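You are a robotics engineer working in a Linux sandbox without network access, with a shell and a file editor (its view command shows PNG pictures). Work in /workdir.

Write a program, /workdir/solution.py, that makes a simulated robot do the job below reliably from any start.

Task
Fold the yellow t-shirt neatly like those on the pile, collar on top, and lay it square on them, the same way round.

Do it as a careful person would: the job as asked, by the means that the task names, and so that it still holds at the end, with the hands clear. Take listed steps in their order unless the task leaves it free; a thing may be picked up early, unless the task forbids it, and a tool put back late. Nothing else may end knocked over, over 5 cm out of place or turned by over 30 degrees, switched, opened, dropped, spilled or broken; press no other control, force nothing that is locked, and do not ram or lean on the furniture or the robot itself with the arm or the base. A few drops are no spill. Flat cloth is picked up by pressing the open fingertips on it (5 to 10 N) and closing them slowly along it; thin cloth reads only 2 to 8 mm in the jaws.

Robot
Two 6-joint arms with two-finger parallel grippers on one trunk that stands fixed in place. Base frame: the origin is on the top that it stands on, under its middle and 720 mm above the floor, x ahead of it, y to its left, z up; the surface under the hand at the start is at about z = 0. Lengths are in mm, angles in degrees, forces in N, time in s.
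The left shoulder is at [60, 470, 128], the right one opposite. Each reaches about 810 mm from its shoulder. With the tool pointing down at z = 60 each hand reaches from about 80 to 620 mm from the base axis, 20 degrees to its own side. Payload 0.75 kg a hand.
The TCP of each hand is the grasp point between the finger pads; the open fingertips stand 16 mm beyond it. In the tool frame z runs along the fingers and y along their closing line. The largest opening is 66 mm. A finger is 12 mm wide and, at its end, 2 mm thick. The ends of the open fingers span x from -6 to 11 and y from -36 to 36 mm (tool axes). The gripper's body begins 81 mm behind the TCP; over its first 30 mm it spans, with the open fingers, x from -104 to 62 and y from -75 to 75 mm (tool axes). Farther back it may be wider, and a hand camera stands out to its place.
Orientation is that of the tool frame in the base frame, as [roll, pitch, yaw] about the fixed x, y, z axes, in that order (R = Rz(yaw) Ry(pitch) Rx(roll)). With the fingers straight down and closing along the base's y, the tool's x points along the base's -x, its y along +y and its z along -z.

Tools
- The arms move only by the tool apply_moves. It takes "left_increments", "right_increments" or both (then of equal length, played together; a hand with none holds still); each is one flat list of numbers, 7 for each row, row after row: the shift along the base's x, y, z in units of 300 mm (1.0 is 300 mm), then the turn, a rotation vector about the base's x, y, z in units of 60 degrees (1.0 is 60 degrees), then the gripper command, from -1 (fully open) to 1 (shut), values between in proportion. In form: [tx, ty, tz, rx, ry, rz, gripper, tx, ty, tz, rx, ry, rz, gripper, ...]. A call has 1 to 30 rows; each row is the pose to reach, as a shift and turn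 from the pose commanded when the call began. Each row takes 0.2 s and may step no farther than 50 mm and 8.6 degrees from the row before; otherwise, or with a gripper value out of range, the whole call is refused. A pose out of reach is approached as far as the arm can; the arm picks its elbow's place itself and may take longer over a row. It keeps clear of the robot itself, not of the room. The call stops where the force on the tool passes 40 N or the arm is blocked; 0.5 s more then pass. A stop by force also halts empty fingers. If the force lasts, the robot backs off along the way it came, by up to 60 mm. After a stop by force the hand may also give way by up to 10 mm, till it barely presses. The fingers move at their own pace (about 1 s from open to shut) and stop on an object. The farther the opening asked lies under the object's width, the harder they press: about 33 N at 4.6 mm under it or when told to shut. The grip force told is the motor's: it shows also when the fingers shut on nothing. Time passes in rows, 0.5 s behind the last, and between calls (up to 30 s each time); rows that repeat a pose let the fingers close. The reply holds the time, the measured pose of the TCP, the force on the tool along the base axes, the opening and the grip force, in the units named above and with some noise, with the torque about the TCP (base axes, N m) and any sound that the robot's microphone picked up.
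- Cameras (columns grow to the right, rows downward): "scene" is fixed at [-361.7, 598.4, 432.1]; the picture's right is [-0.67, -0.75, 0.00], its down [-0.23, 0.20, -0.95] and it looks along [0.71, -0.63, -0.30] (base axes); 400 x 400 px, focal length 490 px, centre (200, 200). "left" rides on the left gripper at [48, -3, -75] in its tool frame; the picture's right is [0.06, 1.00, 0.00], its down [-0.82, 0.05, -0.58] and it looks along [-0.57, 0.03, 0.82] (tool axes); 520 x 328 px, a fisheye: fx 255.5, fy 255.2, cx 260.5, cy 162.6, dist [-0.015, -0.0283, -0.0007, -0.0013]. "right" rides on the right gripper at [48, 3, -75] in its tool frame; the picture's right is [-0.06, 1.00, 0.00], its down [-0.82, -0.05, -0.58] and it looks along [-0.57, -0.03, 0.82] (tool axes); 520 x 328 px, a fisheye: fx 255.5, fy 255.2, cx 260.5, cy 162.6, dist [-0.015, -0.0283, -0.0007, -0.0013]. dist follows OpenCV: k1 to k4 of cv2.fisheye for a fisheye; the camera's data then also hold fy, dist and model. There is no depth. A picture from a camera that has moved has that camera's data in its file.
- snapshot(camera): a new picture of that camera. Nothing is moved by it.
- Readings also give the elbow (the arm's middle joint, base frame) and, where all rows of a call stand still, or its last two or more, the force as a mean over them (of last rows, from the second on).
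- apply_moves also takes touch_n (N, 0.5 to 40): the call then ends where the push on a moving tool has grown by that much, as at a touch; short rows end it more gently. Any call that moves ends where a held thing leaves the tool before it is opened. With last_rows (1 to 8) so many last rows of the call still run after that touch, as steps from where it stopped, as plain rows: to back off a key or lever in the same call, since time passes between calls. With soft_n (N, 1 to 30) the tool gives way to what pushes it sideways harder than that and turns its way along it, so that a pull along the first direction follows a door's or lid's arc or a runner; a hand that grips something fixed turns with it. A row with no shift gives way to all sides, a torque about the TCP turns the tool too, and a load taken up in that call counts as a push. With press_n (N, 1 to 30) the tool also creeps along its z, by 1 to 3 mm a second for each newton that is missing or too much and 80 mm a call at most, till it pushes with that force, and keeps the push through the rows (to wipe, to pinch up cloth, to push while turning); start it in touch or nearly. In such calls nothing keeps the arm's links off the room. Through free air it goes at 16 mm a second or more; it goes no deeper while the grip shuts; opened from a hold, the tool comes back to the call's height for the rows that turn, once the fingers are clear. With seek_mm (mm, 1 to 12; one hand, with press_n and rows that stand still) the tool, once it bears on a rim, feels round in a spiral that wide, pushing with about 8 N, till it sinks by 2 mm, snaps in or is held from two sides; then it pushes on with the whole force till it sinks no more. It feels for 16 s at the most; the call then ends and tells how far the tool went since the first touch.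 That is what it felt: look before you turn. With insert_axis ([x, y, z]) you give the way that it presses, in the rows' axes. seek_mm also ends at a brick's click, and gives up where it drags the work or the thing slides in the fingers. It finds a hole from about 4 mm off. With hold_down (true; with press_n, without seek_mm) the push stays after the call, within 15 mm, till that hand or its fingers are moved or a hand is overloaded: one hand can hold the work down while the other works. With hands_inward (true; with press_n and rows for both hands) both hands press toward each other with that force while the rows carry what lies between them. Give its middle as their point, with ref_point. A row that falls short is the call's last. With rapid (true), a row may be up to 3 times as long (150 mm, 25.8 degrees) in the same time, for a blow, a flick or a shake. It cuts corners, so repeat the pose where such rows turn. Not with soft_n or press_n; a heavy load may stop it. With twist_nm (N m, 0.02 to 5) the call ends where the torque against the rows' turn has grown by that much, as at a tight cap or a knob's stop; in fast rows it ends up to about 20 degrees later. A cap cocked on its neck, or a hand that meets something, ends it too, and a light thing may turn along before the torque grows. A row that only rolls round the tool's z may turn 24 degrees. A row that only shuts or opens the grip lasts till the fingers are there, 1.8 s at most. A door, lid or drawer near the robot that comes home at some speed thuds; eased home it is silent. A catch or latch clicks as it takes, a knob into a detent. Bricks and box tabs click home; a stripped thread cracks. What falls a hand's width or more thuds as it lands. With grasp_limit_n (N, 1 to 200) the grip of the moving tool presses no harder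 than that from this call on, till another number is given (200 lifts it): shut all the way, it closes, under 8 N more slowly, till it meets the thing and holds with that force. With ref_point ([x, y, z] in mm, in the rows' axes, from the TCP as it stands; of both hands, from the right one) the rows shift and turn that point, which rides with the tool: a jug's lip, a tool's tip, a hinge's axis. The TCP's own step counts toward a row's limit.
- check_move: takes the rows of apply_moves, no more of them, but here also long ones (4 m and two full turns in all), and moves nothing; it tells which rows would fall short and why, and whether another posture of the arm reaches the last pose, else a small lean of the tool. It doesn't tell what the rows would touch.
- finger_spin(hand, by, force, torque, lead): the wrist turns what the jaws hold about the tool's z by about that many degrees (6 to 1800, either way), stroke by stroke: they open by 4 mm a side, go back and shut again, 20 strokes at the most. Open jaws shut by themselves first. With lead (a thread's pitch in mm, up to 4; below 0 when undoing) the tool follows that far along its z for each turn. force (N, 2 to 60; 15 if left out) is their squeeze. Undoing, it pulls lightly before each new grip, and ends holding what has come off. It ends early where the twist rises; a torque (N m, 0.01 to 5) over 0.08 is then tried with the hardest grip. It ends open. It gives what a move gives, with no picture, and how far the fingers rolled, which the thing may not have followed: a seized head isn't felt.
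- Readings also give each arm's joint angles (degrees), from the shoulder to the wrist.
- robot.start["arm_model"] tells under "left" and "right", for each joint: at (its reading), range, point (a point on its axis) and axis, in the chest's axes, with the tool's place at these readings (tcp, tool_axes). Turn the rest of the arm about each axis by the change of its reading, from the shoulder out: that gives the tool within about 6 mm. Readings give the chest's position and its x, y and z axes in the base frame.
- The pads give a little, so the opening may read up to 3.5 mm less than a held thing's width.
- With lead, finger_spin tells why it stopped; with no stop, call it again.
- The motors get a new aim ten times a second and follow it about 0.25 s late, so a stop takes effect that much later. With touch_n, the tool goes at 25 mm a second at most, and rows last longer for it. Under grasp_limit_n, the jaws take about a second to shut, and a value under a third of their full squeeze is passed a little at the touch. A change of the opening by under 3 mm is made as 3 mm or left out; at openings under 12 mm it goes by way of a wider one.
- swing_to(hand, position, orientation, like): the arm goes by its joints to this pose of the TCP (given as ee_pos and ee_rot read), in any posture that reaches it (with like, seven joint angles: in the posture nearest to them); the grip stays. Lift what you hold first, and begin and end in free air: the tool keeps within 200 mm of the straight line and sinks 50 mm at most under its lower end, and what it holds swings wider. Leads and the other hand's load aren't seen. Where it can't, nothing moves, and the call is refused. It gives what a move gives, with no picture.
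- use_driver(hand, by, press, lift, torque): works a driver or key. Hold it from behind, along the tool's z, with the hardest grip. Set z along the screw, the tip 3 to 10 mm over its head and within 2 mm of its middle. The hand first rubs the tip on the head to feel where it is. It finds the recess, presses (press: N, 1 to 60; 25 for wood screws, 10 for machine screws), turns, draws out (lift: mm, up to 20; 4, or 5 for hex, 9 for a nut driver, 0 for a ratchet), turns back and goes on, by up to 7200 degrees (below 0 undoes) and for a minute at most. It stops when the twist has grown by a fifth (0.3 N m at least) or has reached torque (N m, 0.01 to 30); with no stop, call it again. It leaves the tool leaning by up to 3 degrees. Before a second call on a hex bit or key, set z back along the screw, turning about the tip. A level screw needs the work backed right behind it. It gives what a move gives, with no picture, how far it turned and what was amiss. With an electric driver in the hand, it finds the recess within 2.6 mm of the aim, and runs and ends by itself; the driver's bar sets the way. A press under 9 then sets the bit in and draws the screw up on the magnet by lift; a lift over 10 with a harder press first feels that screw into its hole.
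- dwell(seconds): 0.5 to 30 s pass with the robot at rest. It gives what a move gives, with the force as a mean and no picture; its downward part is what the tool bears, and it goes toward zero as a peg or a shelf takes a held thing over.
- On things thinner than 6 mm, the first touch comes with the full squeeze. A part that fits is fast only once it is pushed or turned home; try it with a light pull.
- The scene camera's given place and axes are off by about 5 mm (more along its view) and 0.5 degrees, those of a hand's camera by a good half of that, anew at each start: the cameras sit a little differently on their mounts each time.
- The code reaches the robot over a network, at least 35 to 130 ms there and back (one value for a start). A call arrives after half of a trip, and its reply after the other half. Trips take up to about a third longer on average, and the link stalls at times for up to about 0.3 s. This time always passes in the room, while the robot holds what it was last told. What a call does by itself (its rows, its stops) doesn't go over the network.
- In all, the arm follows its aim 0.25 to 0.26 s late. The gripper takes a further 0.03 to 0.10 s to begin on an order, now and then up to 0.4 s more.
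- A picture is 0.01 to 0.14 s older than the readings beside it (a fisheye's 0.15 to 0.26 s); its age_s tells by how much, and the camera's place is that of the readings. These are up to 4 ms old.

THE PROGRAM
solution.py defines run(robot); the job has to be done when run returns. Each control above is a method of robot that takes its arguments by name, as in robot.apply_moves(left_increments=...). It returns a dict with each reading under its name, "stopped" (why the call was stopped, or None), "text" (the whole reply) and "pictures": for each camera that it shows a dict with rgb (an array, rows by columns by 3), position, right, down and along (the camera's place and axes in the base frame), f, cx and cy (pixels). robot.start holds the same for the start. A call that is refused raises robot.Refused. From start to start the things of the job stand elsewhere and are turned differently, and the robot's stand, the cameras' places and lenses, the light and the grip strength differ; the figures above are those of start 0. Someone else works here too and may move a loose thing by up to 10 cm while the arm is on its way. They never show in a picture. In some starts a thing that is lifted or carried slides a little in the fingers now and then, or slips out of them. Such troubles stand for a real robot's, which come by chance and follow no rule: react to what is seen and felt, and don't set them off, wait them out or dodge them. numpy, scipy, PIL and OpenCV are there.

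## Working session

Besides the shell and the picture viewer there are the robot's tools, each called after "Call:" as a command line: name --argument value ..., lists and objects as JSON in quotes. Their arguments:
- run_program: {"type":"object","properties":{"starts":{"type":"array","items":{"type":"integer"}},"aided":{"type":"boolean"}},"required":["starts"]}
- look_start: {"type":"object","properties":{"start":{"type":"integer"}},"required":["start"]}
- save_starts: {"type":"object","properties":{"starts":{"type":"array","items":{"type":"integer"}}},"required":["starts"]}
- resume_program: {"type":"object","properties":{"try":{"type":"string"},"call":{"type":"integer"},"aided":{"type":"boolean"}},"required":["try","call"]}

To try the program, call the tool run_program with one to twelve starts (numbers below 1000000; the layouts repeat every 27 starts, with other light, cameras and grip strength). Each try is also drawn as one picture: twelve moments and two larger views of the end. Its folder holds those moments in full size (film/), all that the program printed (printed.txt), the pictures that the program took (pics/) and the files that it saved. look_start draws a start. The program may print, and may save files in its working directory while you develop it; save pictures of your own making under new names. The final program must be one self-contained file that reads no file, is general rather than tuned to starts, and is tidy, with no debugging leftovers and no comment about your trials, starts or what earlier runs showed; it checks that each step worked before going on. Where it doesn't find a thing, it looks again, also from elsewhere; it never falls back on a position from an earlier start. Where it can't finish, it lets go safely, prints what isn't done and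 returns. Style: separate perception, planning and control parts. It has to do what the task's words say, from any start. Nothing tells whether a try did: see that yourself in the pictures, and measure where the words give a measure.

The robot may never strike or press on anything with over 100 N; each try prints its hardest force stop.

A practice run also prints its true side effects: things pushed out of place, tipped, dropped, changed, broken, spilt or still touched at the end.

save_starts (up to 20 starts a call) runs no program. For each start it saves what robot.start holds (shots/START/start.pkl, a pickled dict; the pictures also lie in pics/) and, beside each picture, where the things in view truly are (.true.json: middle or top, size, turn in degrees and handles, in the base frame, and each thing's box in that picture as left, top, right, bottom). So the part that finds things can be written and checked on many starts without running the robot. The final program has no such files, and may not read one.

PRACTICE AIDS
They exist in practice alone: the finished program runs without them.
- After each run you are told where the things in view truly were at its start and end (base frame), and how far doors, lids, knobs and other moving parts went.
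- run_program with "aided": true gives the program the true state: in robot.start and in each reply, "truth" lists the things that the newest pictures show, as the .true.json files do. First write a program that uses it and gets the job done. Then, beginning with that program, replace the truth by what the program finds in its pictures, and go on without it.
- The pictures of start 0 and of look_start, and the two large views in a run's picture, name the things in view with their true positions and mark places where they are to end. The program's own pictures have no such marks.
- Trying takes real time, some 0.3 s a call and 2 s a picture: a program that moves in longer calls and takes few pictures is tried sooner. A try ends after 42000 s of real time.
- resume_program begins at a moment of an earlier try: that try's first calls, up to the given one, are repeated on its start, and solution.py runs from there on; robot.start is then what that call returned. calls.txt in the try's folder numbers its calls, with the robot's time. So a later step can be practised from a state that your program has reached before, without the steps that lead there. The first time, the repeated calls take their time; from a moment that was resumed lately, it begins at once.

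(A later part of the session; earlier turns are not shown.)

```bash
cd /workdir; cat src/d_planning.py
```

```text
# ---------------------------------------------------------------------------
# Planning: free space and the hands' paths
# ---------------------------------------------------------------------------

# Balls that cover a hand: place from the fingertips in tool axes, and radius.
HAND_BALLS = np.array([
    [0, -36, -4, 8], [0, 36, -4, 8], [0, -42, -55, 18], [0, 42, -55, 18],
    [0, -52, -112, 26], [0, 0, -112, 28], [0, 52, -112, 26], [45, 0, -100, 22],
    [-76, 0, -130, 32], [-35, 0, -140, 32], [0, 0, -165, 36], [0, 0, -215, 36]], float)
BALL_RADII = np.r_[HAND_BALLS[:, 3], [30.0] * 4]
FINGER_BALLS = 4
BALL_TRAVEL = np.outer(np.sign(HAND_BALLS[:, 1]) * (np.arange(len(HAND_BALLS)) < FINGER_BALLS), [0.0, 0.5, 0.0])
ELBOW_RADIUS, HAND_GAP = 55.0, 30.0
HOVER, PILE_MARGIN = 45.0, 30.0

# A waypoint: the turn counts from the pinch, the pace is in mm a row, and a rest ends a leg.
# `flipped` tells how far the pinched cloth is turned over; `lean` tips the tool.
# The fingers let go with the last waypoint's `opening`.
Way = namedtuple("Way", "point height turn pace rest flipped lean opening",
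                 defaults=(0.0, 40.0, False, 0.0, (0.0, 0.0), PINCH_OPENING))
Stance = namedtuple("Stance", "cost closing yaw tilt")
Path = namedtuple("Path", "tips tools")
Carry = namedtuple("Carry", "grips paths paces rests opening")


def balls(links, opening=FULL_OPENING):
    places = HAND_BALLS[:, :3] + np.multiply.outer(opening - FULL_OPENING, BALL_TRAVEL)
    hand = links.tip[..., None, :] + places @ np.swapaxes(links.tool, -1, -2)
    share = np.array([0.15, 0.3, 0.45, 0.6])[:, None]
    forearm = links.wrist[..., None, :] * (1 - share) + links.elbow[..., None, :] * share
    return np.concatenate([hand, forearm], -2)


def gap_between(first, second, opening=FULL_OPENING):
    """The free distance between two arms' hands and forearms."""
    distances = length(balls(first, opening)[..., :, None, :] - balls(second, opening)[..., None, :, :])
    return (distances - BALL_RADII[:, None] - BALL_RADII).min((-1, -2))


def swept(grip):
    return grip.point + grip.sweep * unit(grip.closing)


def cant(grip):
    """How far the hand tips so that its inner finger stands as much higher as the cloth is thick."""
    return np.degrees(grip.thickness / grip.opening)


def pinching_tool(grip, stance):
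    lean = np.asarray(stance.tilt)[..., None] * unit(stance.yaw) + cant(grip) * unit(stance.closing)
    return tool_axes(stance.yaw, lean)


def view_pose(hand, tip, lean, spin):
    toward = outward(hand, tip)
    return np.array(tip, float), tool_axes(toward + SIDE[hand] * spin, lean * unit(toward))


class Room:
    """What the hands keep clear of: the table, the walls, the robot's post and the pile."""

    def __init__(self):
        self.walls = unit(np.array([-90.0, 90.0])), np.full(2, LEAST_SIDE_ROOM)
        self.pile, self.pile_top = None, 0.0

    def wall_distance(self, xy):
        normals, distances = self.walls
        return (distances - xy @ normals.T).min(-1)

    def surface(self, xy, margin=0.0):
        if self.pile is None:
            return np.zeros(np.shape(xy)[:-1])
        return self.pile_top * (self.pile.distance(xy) < margin)

    def clearance(self, links, opening=FULL_OPENING):
        """The least free distance round an arm; only the fingers may touch down."""
        centres = balls(links, opening)
        xy, z = centres[..., :2], centres[..., 2]
        free = np.minimum(self.wall_distance(xy), robot_distance(centres)) - BALL_RADII - 10.0
        above = z - self.surface(xy, BALL_RADII) - BALL_RADII
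        elbow = self.wall_distance(links.elbow[..., :2]) - ELBOW_RADIUS
        return np.min([free.min(-1), above[..., FINGER_BALLS:].min(-1), elbow], 0)


class Planner:
    """Chooses how the hands stand to pinch the cloth and how they lean as they carry it."""

    LEANS = np.arange(-45.0, 101.0, 5.0)

    def __init__(self, arms, room):
        self.arms, self.room = arms, room

    def links(self, hand, tips, tools):
        return self.arms[hand].links(self.arms[hand].joints(tips, tools))

    def feasible(self, hand, tips, tools, opening=FULL_OPENING):
        joints = self.arms[hand].joints(tips, tools)
        return (joint_margin(joints) > 0) & (self.room.clearance(self.arms[hand].links(joints), opening) > 0)

    def stances(self, hand, grip, floor):
        """The stances in which the hand can pinch, best first."""
        skew, flip, tilt = (grid.ravel() for grid in np.meshgrid(
            np.arange(-90.0, 90.0, 10.0), [0.0, 180.0], np.arange(-42.0, 43.0, 7.0)))
        yaw = grip.closing - 90.0 + skew + flip
        tools = pinching_tool(grip, Stance(0.0, grip.closing + skew, yaw, tilt))
        usable = np.all([self.feasible(hand, at_height(grip.point, floor + z), tools) for z in (0.0, HOVER)], 0)
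        cost = (np.abs(skew) + np.maximum(np.abs(skew) - 45.0, 0.0) + 0.5 * np.abs(tilt) + tilt ** 2 / 300.0
                + 7.0 * (1.0 - unit(yaw - grip.inward)[:, 0]))
        order = np.flatnonzero(usable)[np.argsort(cost[usable])]
        return [Stance(cost[i], grip.closing + skew[i], yaw[i], tilt[i]) for i in order]

    def path(self, hand, grip, stance, samples, openings, other_arm=None):
        """The path through the samples that leans the tool as little as the arm and the other arm allow, or None."""
        tips = samples[:, :3].copy()
        tips[0, :2] = grip.point + grip.sweep * unit(stance.closing)
        yaws = stance.yaw + samples[:, 3] + samples[:, 4] * wrap(2 * (grip.over - stance.closing))
        travelled = np.r_[0.0, np.cumsum(length(np.diff(tips, axis=0)))]
        kept = (np.clip(1.0 - travelled / 300.0, float(grip.steady), 1.0)[:, None] * stance.tilt * unit(yaws)
                + cant(grip) * unit(stance.closing + samples[:, 3]) + samples[:, 5:])
        radial = unit(outward(hand, tips))
        tools = tool_axes(yaws[:, None], kept[:, None] + self.LEANS[:, None] * radial[:, None])
        cost = np.where(self.feasible(hand, tips[:, None], tools, openings[:, None]), np.abs(self.LEANS), np.inf)
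        if other_arm:
            gap = gap_between(self.links(hand, tips[:, None], tools), Links(*(part[:, None] for part in other_arm)),
                              openings[:, None])
            cost += np.maximum(HAND_GAP + 6.0 - gap, 0.0) ** 2
        change = np.abs(self.LEANS[:, None] - self.LEANS)
        change = np.where(change <= 10.0, change ** 2, np.inf)
        total, choices = np.where(self.LEANS == 0.0, 0.0, np.inf), []
        for row in cost[1:]:
            choices.append((total + change).argmin(1))
            total = (total + change).min(1) + row
        if not np.isfinite(total.min()):
            return None
        steps = [total.argmin()]
        for choice in reversed(choices):
            steps.append(choice[steps[-1]])
        leans = self.LEANS[steps[::-1]]
        leans = np.where(leans < 0.0, leans, ndimage.maximum_filter1d(leans, 3))
        leans = ndimage.uniform_filter1d(leans, 3)
        leans[0] = 0.0
        path = Path(tips, tool_axes(yaws, kept + leans[:, None] * radial))
        joints = self.arms[hand].joints(*path)
        return path if np.abs(np.diff(joints, axis=0)).max() < 30.0 and joint_margin(joints).min() > -3.0 else None

    def carry(self, grips, ways):
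        """Plan pinching as `grips` tell and going along `ways`; the last leg is that of the opened hands."""
        floors = {hand: float(self.room.surface(grip.point, PILE_MARGIN)) + grip.thickness / 2
                  for hand, grip in grips.items()}
        marks = {hand: np.array([[*swept(grip), floors[hand], 0.0, 0.0, 0.0, 0.0]]
                                + [[*way.point, way.height, way.turn, way.flipped, *way.lean] for way in ways[hand]])
                 for hand, grip in grips.items()}
        stretches = np.max([length(np.diff(mark, axis=0) * [1, 1, 1, 3, 200, 3, 3]) for mark in marks.values()], 0)
        counts = np.ceil(stretches / 20.0 + 1e-6).astype(int)
        stops = np.r_[0, np.cumsum(counts)]
        samples = {hand: np.stack([np.interp(np.arange(stops[-1] + 1), stops, column) for column in mark.T], -1)
                   for hand, mark in marks.items()}
        lead = next(iter(ways.values()))
        paces = np.repeat([way.pace for way in lead], counts)
        rests = [0] + [stop for stop, way in zip(stops[1:], lead) if way.rest]
        openings = np.where(np.arange(stops[-1] + 1) < rests[-2], 12.0, lead[-1].opening)

        @functools.lru_cache(None)
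        def alone(hand, stance):
            return self.path(hand, grips[hand], stance, samples[hand], openings)

        def pinch_poses(hand, stance):
            tips, tools = alone(hand, stance)
            return Path(np.array([at_height(grips[hand].point, floors[hand]), tips[0]]), tools[[0, 0]])

        def together(choice):
            paths = {hand: alone(hand, stance) for hand, stance in choice.items()}
            for other, hand in itertools.permutations(grips, 2):
                if not self.apart(paths, openings):
                    paths[hand] = self.path(hand, grips[hand], choice[hand], samples[hand], openings,
                                            self.links(other, *paths[other])) or paths[hand]
            return paths if self.apart(paths, openings) else None

        stances = [[(hand, stance) for stance in self.stances(hand, grips[hand], floors[hand])[:60]] for hand in grips]
        choices = sorted(itertools.product(*stances), key=lambda choice: sum(stance.cost for _, stance in choice))
        possible = (dict(choice) for choice in choices if all(alone(*entry) for entry in choice)
                    and self.apart({entry[0]: pinch_poses(*entry) for entry in choice}, np.array([FULL_OPENING, 12.0])))
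        best, least = None, np.inf
        for choice in itertools.islice(possible, 40):
            cost = sum(stance.cost for stance in choice.values())
            if cost >= least:
                break
            paths = together(choice)
            if paths:
                leans = np.degrees(np.arccos([min(-path.tools[rests[-2], 2, 2], 1.0) for path in paths.values()]))
                cost += np.sum(np.maximum(leans - 45.0, 0.0))
                if cost < least:
                    best, least = Carry(grips, paths, paces, rests, lead[-1].opening), cost
        if best is None:
            raise Unreachable("the hands cannot reach that far")
        return best

    def apart(self, paths, opening=FULL_OPENING):
        links = [self.links(hand, *path) for hand, path in paths.items()]
        return len(links) < 2 or gap_between(*links, opening).min() > HAND_GAP

    def parked(self, hand):
        return self.arms[hand].joints(*view_pose(hand, (340, 380 * SIDE[hand], 280), 15, 90))

    def leg(self, starts, ends):
        """How crowded a straight joint move of both arms is, and its paths, with the hands' spins timed best."""
        share = np.linspace(0.0, 1.0, 31)[:, None]
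        timings = [np.hstack([share] * 5 + [spin])
                   for spin in (share, np.minimum(2 * share, 1.0), np.maximum(2 * share - 1, 0.0))]
        options = [[starts[hand] + timing * (ends[hand] - starts[hand]) for timing in timings] for hand in HANDS]

        def crowding(pair):
            links = [self.arms[hand].links(joints) for hand, joints in zip(HANDS, pair)]
            spare = [gap_between(*links) - HAND_GAP, *(self.room.clearance(arm) for arm in links)]
            return (np.minimum(spare, 0.0) ** 2).sum()

        best = min(itertools.product(*options), key=crowding)
        return crowding(best), best

    def route(self, starts, ends):
        """Joint paths of both arms through free air: at once, one after the other, or with one parked between."""
        detours = [[]] + [[{**starts, hand: ends[hand]}] for hand in HANDS] \
            + [[{**pose, hand: self.parked(hand)} for pose in (starts, ends)] for hand in HANDS]
        routes = []
        for stops in detours:
            legs = [self.leg(*pair) for pair in zip([starts] + stops, stops + [ends])]
            routes.append((sum(crowding for crowding, _ in legs), [paths for _, paths in legs]))
            if routes[-1][0] < 50.0:
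                break
        return dict(zip(HANDS, np.concatenate(min(routes, key=lambda route: route[0])[1], 1)))


# ---------------------------------------------------------------------------
# Planning: what to do with the cloth
# ---------------------------------------------------------------------------

REACH = 725.0
PINCH_DEPTH = 14.0
SLEEVE_GAP = 446.0
SLEEVE_HANG, HEM_HANG = 315.0, 410.0
SAG, DRAWN = 100.0, 105.0
LET_GO, RETREAT = 5.0, 60.0
FOLD_ROUND = 10.0
AHEAD = 7.0
LEAST_OPENING = 30.0


def choose_placement(room, width):
    """Where the flat shirt is to lie so that the hands reach all its folds with most to spare."""
    x, y, toward = (grid.ravel() for grid in np.meshgrid(
        np.arange(240.0, 480.0, 8.0), np.arange(-20.0, 240.0, 8.0), np.arange(85.0, 128.0, 2.5)))
    centres = np.stack([x, y], -1)
    axes = unit(np.stack([toward - 90.0, toward], -1))

    def place(*points):
        return centres[:, None] + np.array(points) @ axes

    def reach(hand, *points):
        return REACH - length(place(*points) - SHOULDER[hand][:2])

    near = np.array([-1, 1])
    hem, sleeve = HEM + PINCH_DEPTH * unit(135.0), SLEEVE + PINCH_DEPTH * unit(195.0)
    hung = hem + [0.0, HEM_HANG + 20.0]
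    outline = place(*SHIRT.points[::3])
    margins = [reach("right", hem, hem * near), reach("left", sleeve),
               reach("left", [width / 2 - 12.0, hem[1]]) + 15.0, reach("right", [12.0 - width / 2, 185.0]),
               room.wall_distance(place(hem, sleeve)) - 45.0,
               room.pile.distance(outline) - 5.0, room.pile.distance(place(hem * near)) - 45.0,
               length(outline) - POST_FOOT_RADIUS - 20.0, length(place(sleeve * near)) - 125.0,
               reach("right", hung * near) - 10.0]
    best = np.hstack(margins).min(1).argmax()
    return Shape(centres[best], toward[best])


def letting_go(last, floor, comb=(0.0, 0.0)):
    """Come to rest over the end of a way, open, move on by `comb` to flatten the pinched cloth, and rise."""
    last = last._replace(height=floor + LET_GO, pace=22.0, rest=False)
    combed = last._replace(point=last.point + comb)
    return [last._replace(rest=True), combed, combed._replace(height=floor + RETREAT, pace=40.0, rest=True)]


def dragging(room, grip, escape, extra_turn):
    """Pull a corner out toward `escape`, let the shirt hang from it and trail it over the table."""
    start = np.array([260.0, -10.0])
    toward = next((angle for angle in np.arange(50.0, 90.0, 2.0)
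                   if room.wall_distance(start + 470.0 * unit(angle)) > 110.0), 90.0)
    turn = wrap(toward + 180.0 - grip.inward) + extra_turn
    clear = grip.point + 80.0 * unit(escape)
    floor = float(room.surface(grip.point, PILE_MARGIN))
    return [Way(grip.point + 20.0 * unit(escape), 2 * floor + 35.0), Way(clear, 3 * floor + 100.0),
            Way(0.8 * clear + 0.2 * start, 300.0, 0.4 * turn, 45.0), Way(start, 520.0, turn, 45.0, True),
            Way(start + 60.0 * unit(toward), 450.0, turn, 35.0), Way(start + 430.0 * unit(toward), 60.0, turn, 45.0),
            *letting_go(Way(start + 470.0 * unit(toward), 0.0, turn), 0.0)]


def span(points):
    """The middle, heading and length of the line from the right hand's point to the left's."""
    across = points["left"] - points["right"]
    return points["right"] + across / 2, 90.0 + wrap(heading(across) - 90.0), length(across)


def hanging(room, grips, tops, height, closings=None, flipped=0.0, lean=np.zeros(2)):
    """Lift the cloth with both hands until it hangs free, and bring them over `tops`.

    The hands end up tipped by `lean`, and closing along `closings` if they are given.
    """
    first, last = span({hand: swept(grip) for hand, grip in grips.items()}), span(tops)
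    ways = {}
    for hand, grip in grips.items():
        turn = last[1] - first[1]
        if closings:
            turn += wrap(2 * (closings[hand] - grip.closing - turn)) / 2
        ways[hand] = [Way(swept(grip), float(room.surface(grip.point, PILE_MARGIN)) + 40.0, pace=30.0,
                          flipped=0.2 * flipped)]
        for share, lift, pace in [(0.1, 0.55, 45.0), (0.3, 0.95, 45.0), (0.57, 1.0, 45.0), (0.85, 1.0, 45.0),
                                  (1.0, 1.0, 30.0)]:
            middle, across, gap = (a + share * (b - a) for a, b in zip(first, last))
            ways[hand].append(Way(middle + SIDE[hand] * gap / 2 * unit(across), lift * height, share * turn,
                                  pace, share == 1.0, 0.5 * flipped, share * lean))
    return ways


def laying(room, grips, ends, toward, hang, drag, closings=None, flipped=0.0):
    """Let the shirt hang from both hands, and draw it out on the table along `toward` to end at `ends`."""
    forth = unit(toward)
    ways = hanging(room, grips, {hand: end - (hang + drag - 20.0) * forth for hand, end in ends.items()},
                   hang + 25.0, closings, flipped)
    for hand, way in ways.items():
        low = Way(ends[hand] - (drag + 25.0) * forth, 40.0, way[-1].turn, flipped=flipped)
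        way += [way[-1]._replace(point=way[-1].point + 40.0 * forth, height=hang - 25.0, rest=False),
                low, *letting_go(low._replace(point=ends[hand]), 0.0)]
    return ways


def lowering(first, last, forth, hang, floor):
    """Lay cloth that hangs at one waypoint down along `forth` up to another, without pulling it over its bed."""
    back = length(last.point - first.point)
    return [Way(last.point - min((1.0 - ahead) * hang, back) * forth, floor + rise * hang, last.turn, 30.0, False,
                first.flipped + ahead * (last.flipped - first.flipped),
                first.lean + ahead * np.subtract(last.lean, first.lean))
            for ahead, rise in [(0.0, 1.0), (0.3, 0.78), (0.6, 0.52), (0.85, 0.28)]]


def stacking(room, grips, packet, dodge, comb, stretch, widest):
    """Let the folded shirt hang from its collar's end, and lay it on the pile from its folded edge on.

    Tipped by `dodge`, the hands hold the folded edge farther out and so keep off the robot's post.
    Close to the robot the fingers open less.
    """
    forth = unit(room.pile.heading)
    spots = {hand: packet.local(swept(grip)) - [SIDE[hand] * stretch, 0.0] for hand, grip in grips.items()}
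    hang = np.mean([spot[1] for spot in spots.values()]) + packet.length / 2

    def spare(point):
        return robot_distance(at_height(point, room.pile_top)) - 22.0

    aside = np.clip(LEAST_OPENING / 2 - spare(room.pile.place(spots["right"])), 0.0, 12.0)
    ends = {hand: room.pile.place(spot + [-aside, AHEAD]) for hand, spot in spots.items()}
    opening = np.clip(2.0 * min(map(spare, ends.values())), LEAST_OPENING, widest)
    ways = hanging(room, grips, {hand: end - (0.8 - dodge / 100.0) * hang * forth for hand, end in ends.items()},
                   room.pile_top + hang + 15.0, lean=-dodge * forth)
    for hand, way in ways.items():
        last = Way(ends[hand], 0.0, way[-1].turn, opening=opening)
        stroke = np.clip(spare(last.point) - opening / 2, 0.0, comb) * -unit(grips[hand].closing + last.turn)
        way += [*lowering(way[-1], last, forth, hang - 10.0, room.pile_top + 5.0),
                *letting_go(last, room.pile_top + 12.0, stroke)]
    return ways


def halving(grip, strip, size):
    """Lift the strip by a shoulder, which draws its hem within easy reach, and lay the shoulder on the hem.

    The upper half comes out `size` long.
    """
    forth, start = -unit(strip.heading), swept(grip)
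    across, along = strip.local(start)
    upper = size - (strip.length / 2 - along)
    top = Way(start - 10.0 * forth, SAG + DRAWN, pace=35.0, rest=True, flipped=0.5)
    aside = 6.0 * np.sign(across) * unit(strip.heading - 90.0)
    last = Way(start + aside + (2 * upper + FOLD_ROUND - DRAWN) * forth, 0.0, flipped=1.0)
    return [Way(top.point, 40.0, pace=30.0, flipped=0.2), top,
            *lowering(top, last, forth, upper, 10.0), *letting_go(last, 12.0, 45.0 * forth)]


def folding(grip, frame, fold):
    """A low arc that rolls the cloth over until its folded edge lies on the fold line."""
    beyond, normal = beyond_fold(frame.local(grip.point), *fold)
    start, end = swept(grip), grip.point + (2 * beyond - 4.0) * (frame.place(-normal) - frame.centre)
    top = min(37.0 + 0.28 * length(end - start), 90.0)
    arc = [(0.06, 0.55, 0.2), (0.25, 0.9, 0.45), (0.5, 1.0, 0.7), (0.75, 0.85, 0.9), (0.93, 0.6, 1.0)]
    return [*(Way(start + share * (end - start), rise * top, pace=32.0, flipped=flipped)
              for share, rise, flipped in arc), *letting_go(Way(end, 0.0, flipped=1.0), 7.0)]
```

```bash
cd /workdir; cat src/a_geometry.py src/e_control.py
```

```text
"""Fold the yellow t-shirt like those on the pile and lay it square on them.

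The shirt is drawn out of its heap, spread face down, folded at both sides and
in half, and carried to the pile. After every step the hands let go and their
cameras look at the result. Lengths are in mm and angles in degrees.
"""
import contextlib
import functools
import itertools
from collections import namedtuple

import cv2
import numpy as np
from scipy import ndimage
from scipy.optimize import least_squares
from scipy.spatial.transform import Rotation


class Setback(Exception):
    """A step did not work."""


class Unreachable(Setback):
    """A step cannot be done from where things lie; nothing has moved."""


# ---------------------------------------------------------------------------
# Geometry and kinematics
# ---------------------------------------------------------------------------

HANDS = ("left", "right")
SIDE = {"left": 1, "right": -1}
SHOULDER = {hand: np.array([60.0, 470.0 * SIDE[hand], 128.0]) for hand in HANDS}
UPPER_ARM = np.array([59.5, 0.0, 300.0])
FOREARM = 300.0
WRIST_TO_TIP = 215.7
TCP_TO_TIP = 16.0
FULL_OPENING = 66.0
JOINT_LOW = np.array([-170.0, -100.0, 28.0, -160.0, 12.0, -172.0])
JOINT_HIGH = np.array([170.0, 68.0, 172.0, 160.0, 123.0, 172.0])
UP = np.array([0.0, 0.0, 1.0])
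POST_FOOT_RADIUS, POST_RADIUS, POST_SLOPE = 55.0, 22.0, 0.3
# The post's foot and the arms' bases as upright blocks: x, y, half side, radius of the corners and height.
BLOCKS = [(0.0, 0.0, 0.0, POST_FOOT_RADIUS, 45.0), (0.0, 0.0, 0.0, 42.0, 100.0),
          *((*SHOULDER[hand][:2], *block) for hand in HANDS for block in [(115.0, 0.0, 99.0), (0.0, 58.0, 160.0)])]

Links = namedtuple("Links", "elbow wrist tip tool roll_axis pitch_axis")


def unit(angle):
    angle = np.radians(angle)
    return np.stack([np.cos(angle), np.sin(angle)], -1)


def heading(vector):
    vector = np.asarray(vector)
    return np.degrees(np.arctan2(vector[..., 1], vector[..., 0]))


def length(vector):
    return np.linalg.norm(vector, axis=-1)


def wrap(angle):
    return (angle + 180.0) % 360.0 - 180.0


def at_height(xy, z):
    xy = np.asarray(xy, float)
    return np.concatenate([xy, np.broadcast_to(z, xy.shape[:-1])[..., None]], -1)


def rotation(vector):
    vector = np.asarray(vector, float)
    matrices = Rotation.from_rotvec(vector.reshape(-1, 3), degrees=True).as_matrix()
    return matrices.reshape(vector.shape + (3,))


def rotation_between(start, end):
    turn = end @ np.swapaxes(start, -1, -2)
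    vectors = Rotation.from_matrix(turn.reshape(-1, 3, 3)).as_rotvec(degrees=True)
    return vectors.reshape(turn.shape[:-1])


def rot_y(angle):
    return rotation(np.multiply.outer(angle, [0.0, 1.0, 0.0]))


def rot_z(angle):
    return rotation(np.multiply.outer(angle, UP))


def tool_axes(yaw, lean):
    """Fingers down and closing across `yaw`, then tipped along the 2-vector `lean`."""
    return rotation(np.cross(at_height(lean, 0.0), UP)) @ rot_z(yaw) @ rot_y(180.0)


def outward(hand, points):
    """Heading from the hand's shoulder to the points."""
    return heading(np.asarray(points)[..., :2] - SHOULDER[hand][:2])


def resample(corners, spacing):
    """Evenly spaced points along a closed polygon."""
    ring = np.vstack([corners, corners[:1]])
    way = np.r_[0.0, np.cumsum(length(np.diff(ring, axis=0)))]
    steps = np.arange(0.0, way[-1], spacing)
    return np.stack([np.interp(steps, way, column) for column in ring.T], -1)


def robot_distance(points):
    """How far points are from the robot's post and from the bases of its arms."""
    xy, z = points[..., :2], points[..., 2]
    free = length(xy + np.maximum(z - 80.0, 0.0)[..., None] * [POST_SLOPE, 0.0]) - POST_RADIUS
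    for x, y, half, radius, height in BLOCKS:
        beside = np.maximum(length(np.maximum(np.abs(xy - [x, y]) - half, 0.0)) - radius, 0.0)
        free = np.minimum(free, np.hypot(beside, np.maximum(z - height, 0.0)))
    return free


def forward(hand, joints):
    q = np.moveaxis(np.asarray(joints, float), -1, 0)
    upper = rot_z(q[0]) @ rot_y(q[1])
    fore = upper @ rot_y(q[2])
    rolled = fore @ rot_z(q[3])
    tool = rolled @ rot_y(q[4]) @ rot_z(q[5])
    elbow = SHOULDER[hand] + upper @ UPPER_ARM
    wrist = elbow + FOREARM * fore[..., 2]
    tip = wrist + WRIST_TO_TIP * tool[..., 2]
    return Links(elbow, wrist, tip, tool, fore[..., 2], rolled[..., 1])


def inverse(hand, tip, tool):
    """Elbow-up joint angles for a fingertip pose; out of reach, the arm comes out straight."""
    wrist = tip - WRIST_TO_TIP * tool[..., 2] - SHOULDER[hand]
    upper = length(UPPER_ARM)
    cosine = (length(wrist) ** 2 - upper ** 2 - FOREARM ** 2) / (2 * upper * FOREARM)
    bend = np.arccos(np.clip(cosine, -1.0, 1.0))
    crank = np.arctan2(UPPER_ARM[0], UPPER_ARM[2])
    shoulder = np.degrees(np.arctan2(length(wrist[..., :2]), wrist[..., 2]) - crank
                          - np.arctan2(FOREARM * np.sin(bend), upper + FOREARM * np.cos(bend)))
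    waist, elbow = heading(wrist), np.degrees(bend + crank)
    rest = np.swapaxes(rot_z(waist) @ rot_y(shoulder + elbow), -1, -2) @ tool
    pitch = np.degrees(np.arccos(np.clip(rest[..., 2, 2], -1.0, 1.0)))
    spin = np.degrees(np.arctan2(rest[..., 2, 1], -rest[..., 2, 0]))
    return np.stack([waist, shoulder, elbow, heading(rest[..., 2]), pitch, spin], -1)


def joint_margin(joints):
    return np.minimum(joints - JOINT_LOW, JOINT_HIGH - joints).min(-1)


def leading(hand, joints):
    """Aims that run ahead of a joint path by as much as shoulder and elbow give way, most when they lift."""
    lifting = [np.zeros(2)]
    for step in np.diff(joints[:, 1:3], axis=0):
        lifting.append(np.clip(lifting[-1] - step / 1.6, 0.0, 1.0))
    shoulder, elbow = np.transpose(lifting)
    reach = length((forward(hand, joints).wrist - SHOULDER[hand])[:, :2])
    aims = joints.copy()
    aims[:, 1] -= reach / 500.0 * (0.4 + 1.45 * shoulder)
    aims[:, 2] -= 0.3 + 0.9 * elbow
    return aims


class Arm:
    """Relates an arm's joint readings to where its fingertips and camera truly are."""

    # Joint offsets, shift of the base, turn and shift of the camera on its mount.
    SPREAD = np.array([1, 1, 1, 3, 3, 3, 3, 3, 3, 0.3, 0.3, 0.3, 3, 3, 3], float)
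    WRIST_DROOP = 0.5

    def __init__(self, hand):
        self.hand = hand
        self.errors = np.zeros(len(self.SPREAD))

    def droop(self, joints):
        links = forward(self.hand, joints)
        torque = np.cross(UP, links.tool[..., 2]) * self.WRIST_DROOP
        droop = np.zeros(np.shape(joints))
        droop[..., 3] = (torque * links.roll_axis).sum(-1)
        droop[..., 4] = (torque * links.pitch_axis).sum(-1)
        return droop

    def links(self, joints, errors=None):
        errors = self.errors if errors is None else errors
        links = forward(self.hand, joints + errors[..., :6] + self.droop(joints))
        return links._replace(tip=links.tip + errors[..., 6:9])

    def joints(self, tip, tool):
        joints = inverse(self.hand, tip - self.errors[6:9], tool)
        return joints - self.errors[:6] - self.droop(joints)


# ---------------------------------------------------------------------------
# Control
# ---------------------------------------------------------------------------

# Camera stations of both hands: fingertips, outward lean, spin.
LOOK = [(((420, 200, 370), 25, 160), ((420, -150, 350), 28, 160)),
        (((220, 190, 300), 15, 150), ((170, -200, 310), 15, 150)),
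        (((440, 100, 360), 35, 125), ((440, -120, 370), 35, 125))]
LOOK_AGAIN = [(((330, 120, 360), 25, 160), ((330, -150, 350), 25, 160)),
              (((400, 200, 280), 0, 90), ((400, -170, 280), 0, 90)),
              (((80, 150, 220), 25, 160), ((80, -150, 230), 25, 160)),
              (((-60, 250, 220), 0, 125), ((-60, -250, 230), 0, 125))]
SURVEY = [(((420, 130, 180), 35, 90), ((420, -150, 180), 35, 90)),
          (((400, 200, 200), 0, 0), ((400, -170, 200), 0, 0)),
          (((410, 190, 250), 10, -80), ((410, -170, 250), 10, -80))]

ROW_SHIFT, ROW_TURN, CALL_ROWS = 46.0, 8.0, 30
HOLDING_WIDTH = 0.6


def tcp(links):
    return links.tip - TCP_TO_TIP * links.tool[..., 2]


def subdivided(rows, parts):
    steps = np.arange((len(rows) - 1) * parts + 1) / parts
    return np.stack([np.interp(steps, np.arange(len(rows)), column) for column in rows.T], -1)


class Hands:
    """Moves both arms along joint paths, pinches and releases, and takes pictures."""

    def __init__(self, robot, room):
        self.robot, self.room, self.reading = robot, room, robot.start
        self.arms = {hand: Arm(hand) for hand in HANDS}
        self.planner = Planner(self.arms, room)
        self.aims = {hand: self.joints(hand) for hand in HANDS}
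        self.openings = dict.fromkeys(HANDS, FULL_OPENING)
        self.adrift = set(HANDS)
        self.fingers = {}

    def joints(self, hand):
        mirror = -SIDE[hand]
        return np.delete(self.reading[hand + "_joint angles"], 2) * [mirror, 1, 1, mirror, 1, mirror]

    def tip(self, hand):
        return self.arms[hand].links(self.joints(hand)).tip

    def holding(self, hand, thickness=0.0):
        return self.reading[hand + "_grip_width"] > max(HOLDING_WIDTH, 0.6 * thickness)

    def play(self, rows):
        """Send rows of joint angles, in as many calls as they need."""
        while len(next(iter(rows.values()))):
            increments = {}
            for hand, joints in rows.items():
                origin, links = forward(hand, self.aims[hand]), forward(hand, joints[:CALL_ROWS])
                grip = np.full(len(links.tip), 1.0 - 2.0 * self.openings[hand] / FULL_OPENING)
                increments[hand] = np.c_[(tcp(links) - tcp(origin)) / 300.0,
                                         rotation_between(origin.tool, links.tool) / 60.0, grip]
            turned = np.max([length(values[:, 3:6]) for values in increments.values()], 0) * 60.0
            count = np.argmax(np.r_[turned, 180.0] > 170.0)
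            self.reading = self.robot.apply_moves(**{hand + "_increments": values[:count].ravel().tolist()
                                                     for hand, values in increments.items()})
            if self.reading["stopped"] or "out of reach" in self.reading["text"]:
                self.aims.update({hand: self.joints(hand) for hand in rows})
                self.adrift.update(rows)
                raise Setback(self.reading["stopped"] or "a hand fell short of its path")
            self.aims.update({hand: joints[count - 1] for hand, joints in rows.items()})
            rows = {hand: joints[count:] for hand, joints in rows.items()}

    def follow(self, paths, paces=ROW_SHIFT, wait_before=0, wait_after=0):
        """Go from the present aims along joint paths of equal length."""
        paths = {hand: subdivided(np.vstack([self.aims[hand], joints]), 4) for hand, joints in paths.items()}
        paces, needs = np.repeat(paces, 4) if np.ndim(paces) else paces, []
        for hand, joints in paths.items():
            links = forward(hand, joints)
            needs += [length(np.diff(tcp(links), axis=0)) / np.minimum(paces, ROW_SHIFT),
                      length(rotation_between(links.tool[:-1], links.tool[1:])) / ROW_TURN]
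        clock = np.r_[0.0, np.cumsum(np.max(needs, 0) + 1e-6)]
        ticks = np.linspace(0.0, clock[-1], int(np.ceil(clock[-1])) + 1)[1:]
        ticks = np.r_[[0.0] * wait_before, ticks, [clock[-1]] * wait_after]
        self.play({hand: np.stack([np.interp(ticks, clock, column) for column in joints.T], -1)
                   for hand, joints in paths.items()})

    def travel(self, goals, descents=None):
        """Go through free air with open hands and come to rest; a hand without a goal is parked."""
        goals = {hand: goals[hand] if hand in goals else self.planner.parked(hand) for hand in HANDS}
        ends = {**goals, **(descents or {})}
        self.openings = dict.fromkeys(HANDS, FULL_OPENING)
        self.follow({hand: np.vstack([joints, np.linspace(goals[hand], ends[hand], 5)])
                     for hand, joints in self.planner.route(self.aims, goals).items()}, wait_after=3)

    def bend_elbows(self):
        """Get a stretched arm to bend the usual way: with the wrist at its limit it cannot bend the other."""
        for hand in HANDS:
            joints = self.aims[hand].copy()
            if joints[2] < 20.0:
                joints[2], joints[4] = max(joints[2], 11.2), 126.0
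                self.follow({hand: np.linspace(joints, joints + [0, -15, 30, 0, 0, 0], 10)}, 20.0)

    def anchor(self):
        """Tell the robot the aims outright, where its own may have come to differ from them."""
        for hand in sorted(self.adrift):
            links = forward(hand, self.aims[hand])
            angles = Rotation.from_matrix(links.tool).as_euler("xyz", degrees=True)
            self.reading = self.robot.swing_to(hand=hand, position=tcp(links).tolist(), orientation=angles.tolist(),
                                               like=list(self.reading[hand + "_joint angles"]))
        self.adrift.clear()

    def view(self, hand):
        return View(self.arms[hand], self.robot.snapshot(camera=hand)["pictures"][hand], self.joints(hand))

    def views(self, stations):
        views = []
        for station in stations:
            self.travel({hand: self.arms[hand].joints(*view_pose(hand, *pose)) for hand, pose in zip(HANDS, station)})
            views += [self.view(hand) for hand in HANDS]
        for view in views:
            self.fingers[view.arm.hand] = self.fingers.get(view.arm.hand, True) & ~view.open
        self.anchor()
        return views

    def stations_over(self, pile):
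        """Camera stations from which the right hand sees the pile from above."""
        poses = [((*pile.centre + shift, 330), 0, spin) for shift, spin in [((80, 0), 90), ((-80, 60), 160)]]
        return [(LOOK[1][0], pose) for pose in poses if self.planner.feasible("right", *view_pose("right", *pose))]

    def press_depth(self, hand, point):
        """How far to aim under the cloth for a push of some 8 N: the arm is softer the farther it reaches.

        On the pile the fingers stay above the other shirts.
        """
        if self.room.surface(point[:2], PILE_MARGIN):
            return -10.0
        return np.clip(length(point[:2] - SHOULDER[hand][:2]) / 100.0, 2.5, 7.0)

    def pinch(self, plan, outline):
        """Look closely, press the open fingertips on the cloth and shut them. Returns the corrections."""
        grips = plan.grips
        poses = {hand: (at_height(grips[hand].point, path.tips[0, 2]), path.tools[0])
                 for hand, path in plan.paths.items()}
        hovers = {hand: self.arms[hand].joints(tip + HOVER * UP, tool) for hand, (tip, tool) in poses.items()}
        self.travel({hand: joints - [0, 8, 0, 0, 0, 0] for hand, joints in hovers.items()}, hovers)
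        shifts, lags, goals, depths = {}, {}, {}, {}
        for hand, (tip, _) in poses.items():
            shifts[hand] = at_height(outline.shift_in(self.view(hand), self.fingers[hand], grips[hand]), 0.0)
            lags[hand], depths[hand] = self.tip(hand) - (tip + HOVER * UP), self.press_depth(hand, tip)
            goals[hand] = tip + shifts[hand] - lags[hand] - depths[hand] * UP
        self.openings.update({hand: grip.opening for hand, grip in grips.items()})
        heights, paces = np.array([25.0, 12.0, 0.0]), np.array([25.0, 13.0, 12.0])
        for _ in range(5):
            self.follow({hand: self.arms[hand].joints(goals[hand] + heights[:, None] * UP, tool)
                         for hand, (_, tool) in poses.items()}, paces)
            held_up = {hand: (self.tip(hand) - goals[hand] - lags[hand])[2] for hand in poses}
            if all(held_up[hand] > 0.55 * depths[hand] for hand in poses):
                break
            for hand in poses:
                goals[hand] = goals[hand] - (depths[hand] - held_up[hand]) * UP
            heights, paces = np.zeros(1), 12.0
        self.openings.update(dict.fromkeys(poses, 0.0))
        shares = np.array([[0.35], [0.7], [1.0]])[-3 if any(grip.sweep for grip in grips.values()) else -1:]
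        self.play({hand: self.arms[hand].joints(goals[hand] + shares * (plan.paths[hand].tips[0] - tip), tool)
                   for hand, (tip, tool) in poses.items()})
        if len(shares) > 1:
            self.play({hand: self.aims[hand][None] for hand in poses})
        if not all(self.holding(hand, grip.thickness) for hand, grip in grips.items()):
            raise Setback("the fingers caught too little cloth")
        return shifts

    def carry(self, plan, outline):
        """Pinch the cloth, take it along the planned paths, and let go before their last leg."""
        shifts = self.pinch(plan, outline)
        paths = {hand: leading(hand, self.arms[hand].joints(path.tips + shifts[hand], path.tools))
                 for hand, path in plan.paths.items()}
        for first, last in zip(plan.rests, plan.rests[1:]):
            releasing = last == plan.rests[-1]
            if releasing:
                self.openings.update(dict.fromkeys(paths, plan.opening))
            self.follow({hand: joints[first + 1:last + 1] for hand, joints in paths.items()},
                        plan.paces[first:last], wait_before=int(releasing))
            if not releasing and not all(self.holding(hand) for hand in paths):
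                raise Setback("the cloth slipped out of the fingers")

    def upright(self, hand, height):
        """Joint angles that put the hand at a height over its spot, as upright as it can stand there."""
        links = self.arms[hand].links(self.aims[hand])
        tip = at_height(links.tip[:2], height + self.room.surface(links.tip[:2], 40.0))
        toward = outward(hand, tip)
        tools = tool_axes(toward - self.aims[hand][5], np.arange(0.0, 101.0, 5.0)[:, None] * unit(toward))
        usable = self.planner.feasible(hand, tip, tools)
        return self.arms[hand].joints(tip, tools[usable.argmax()]) if usable.any() else self.aims[hand]

    def let_go(self):
        """Put down whatever the hands hold and lift them clear, as far as they can move."""
        shut = [hand for hand in HANDS if self.openings[hand] == 0.0]
        high = [hand for hand in shut if self.holding(hand) and self.tip(hand)[2] > 90.0]
        if high:
            with contextlib.suppress(Setback, self.robot.Refused):
                self.follow({hand: np.linspace(self.aims[hand], self.upright(hand, 70.0), 20) for hand in high})
        self.openings.update(dict.fromkeys(shut, PINCH_OPENING))
        rises = {hand: np.linspace(np.zeros(6), [0.0, 8.0 * (self.tip(hand)[2] < 150.0), 0.0, 0.0, 0.0, 0.0], 5)
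                 for hand in HANDS}
        with contextlib.suppress(Setback, self.robot.Refused):
            self.follow({hand: self.aims[hand] - rises[hand] for hand in HANDS}, wait_before=1)
```

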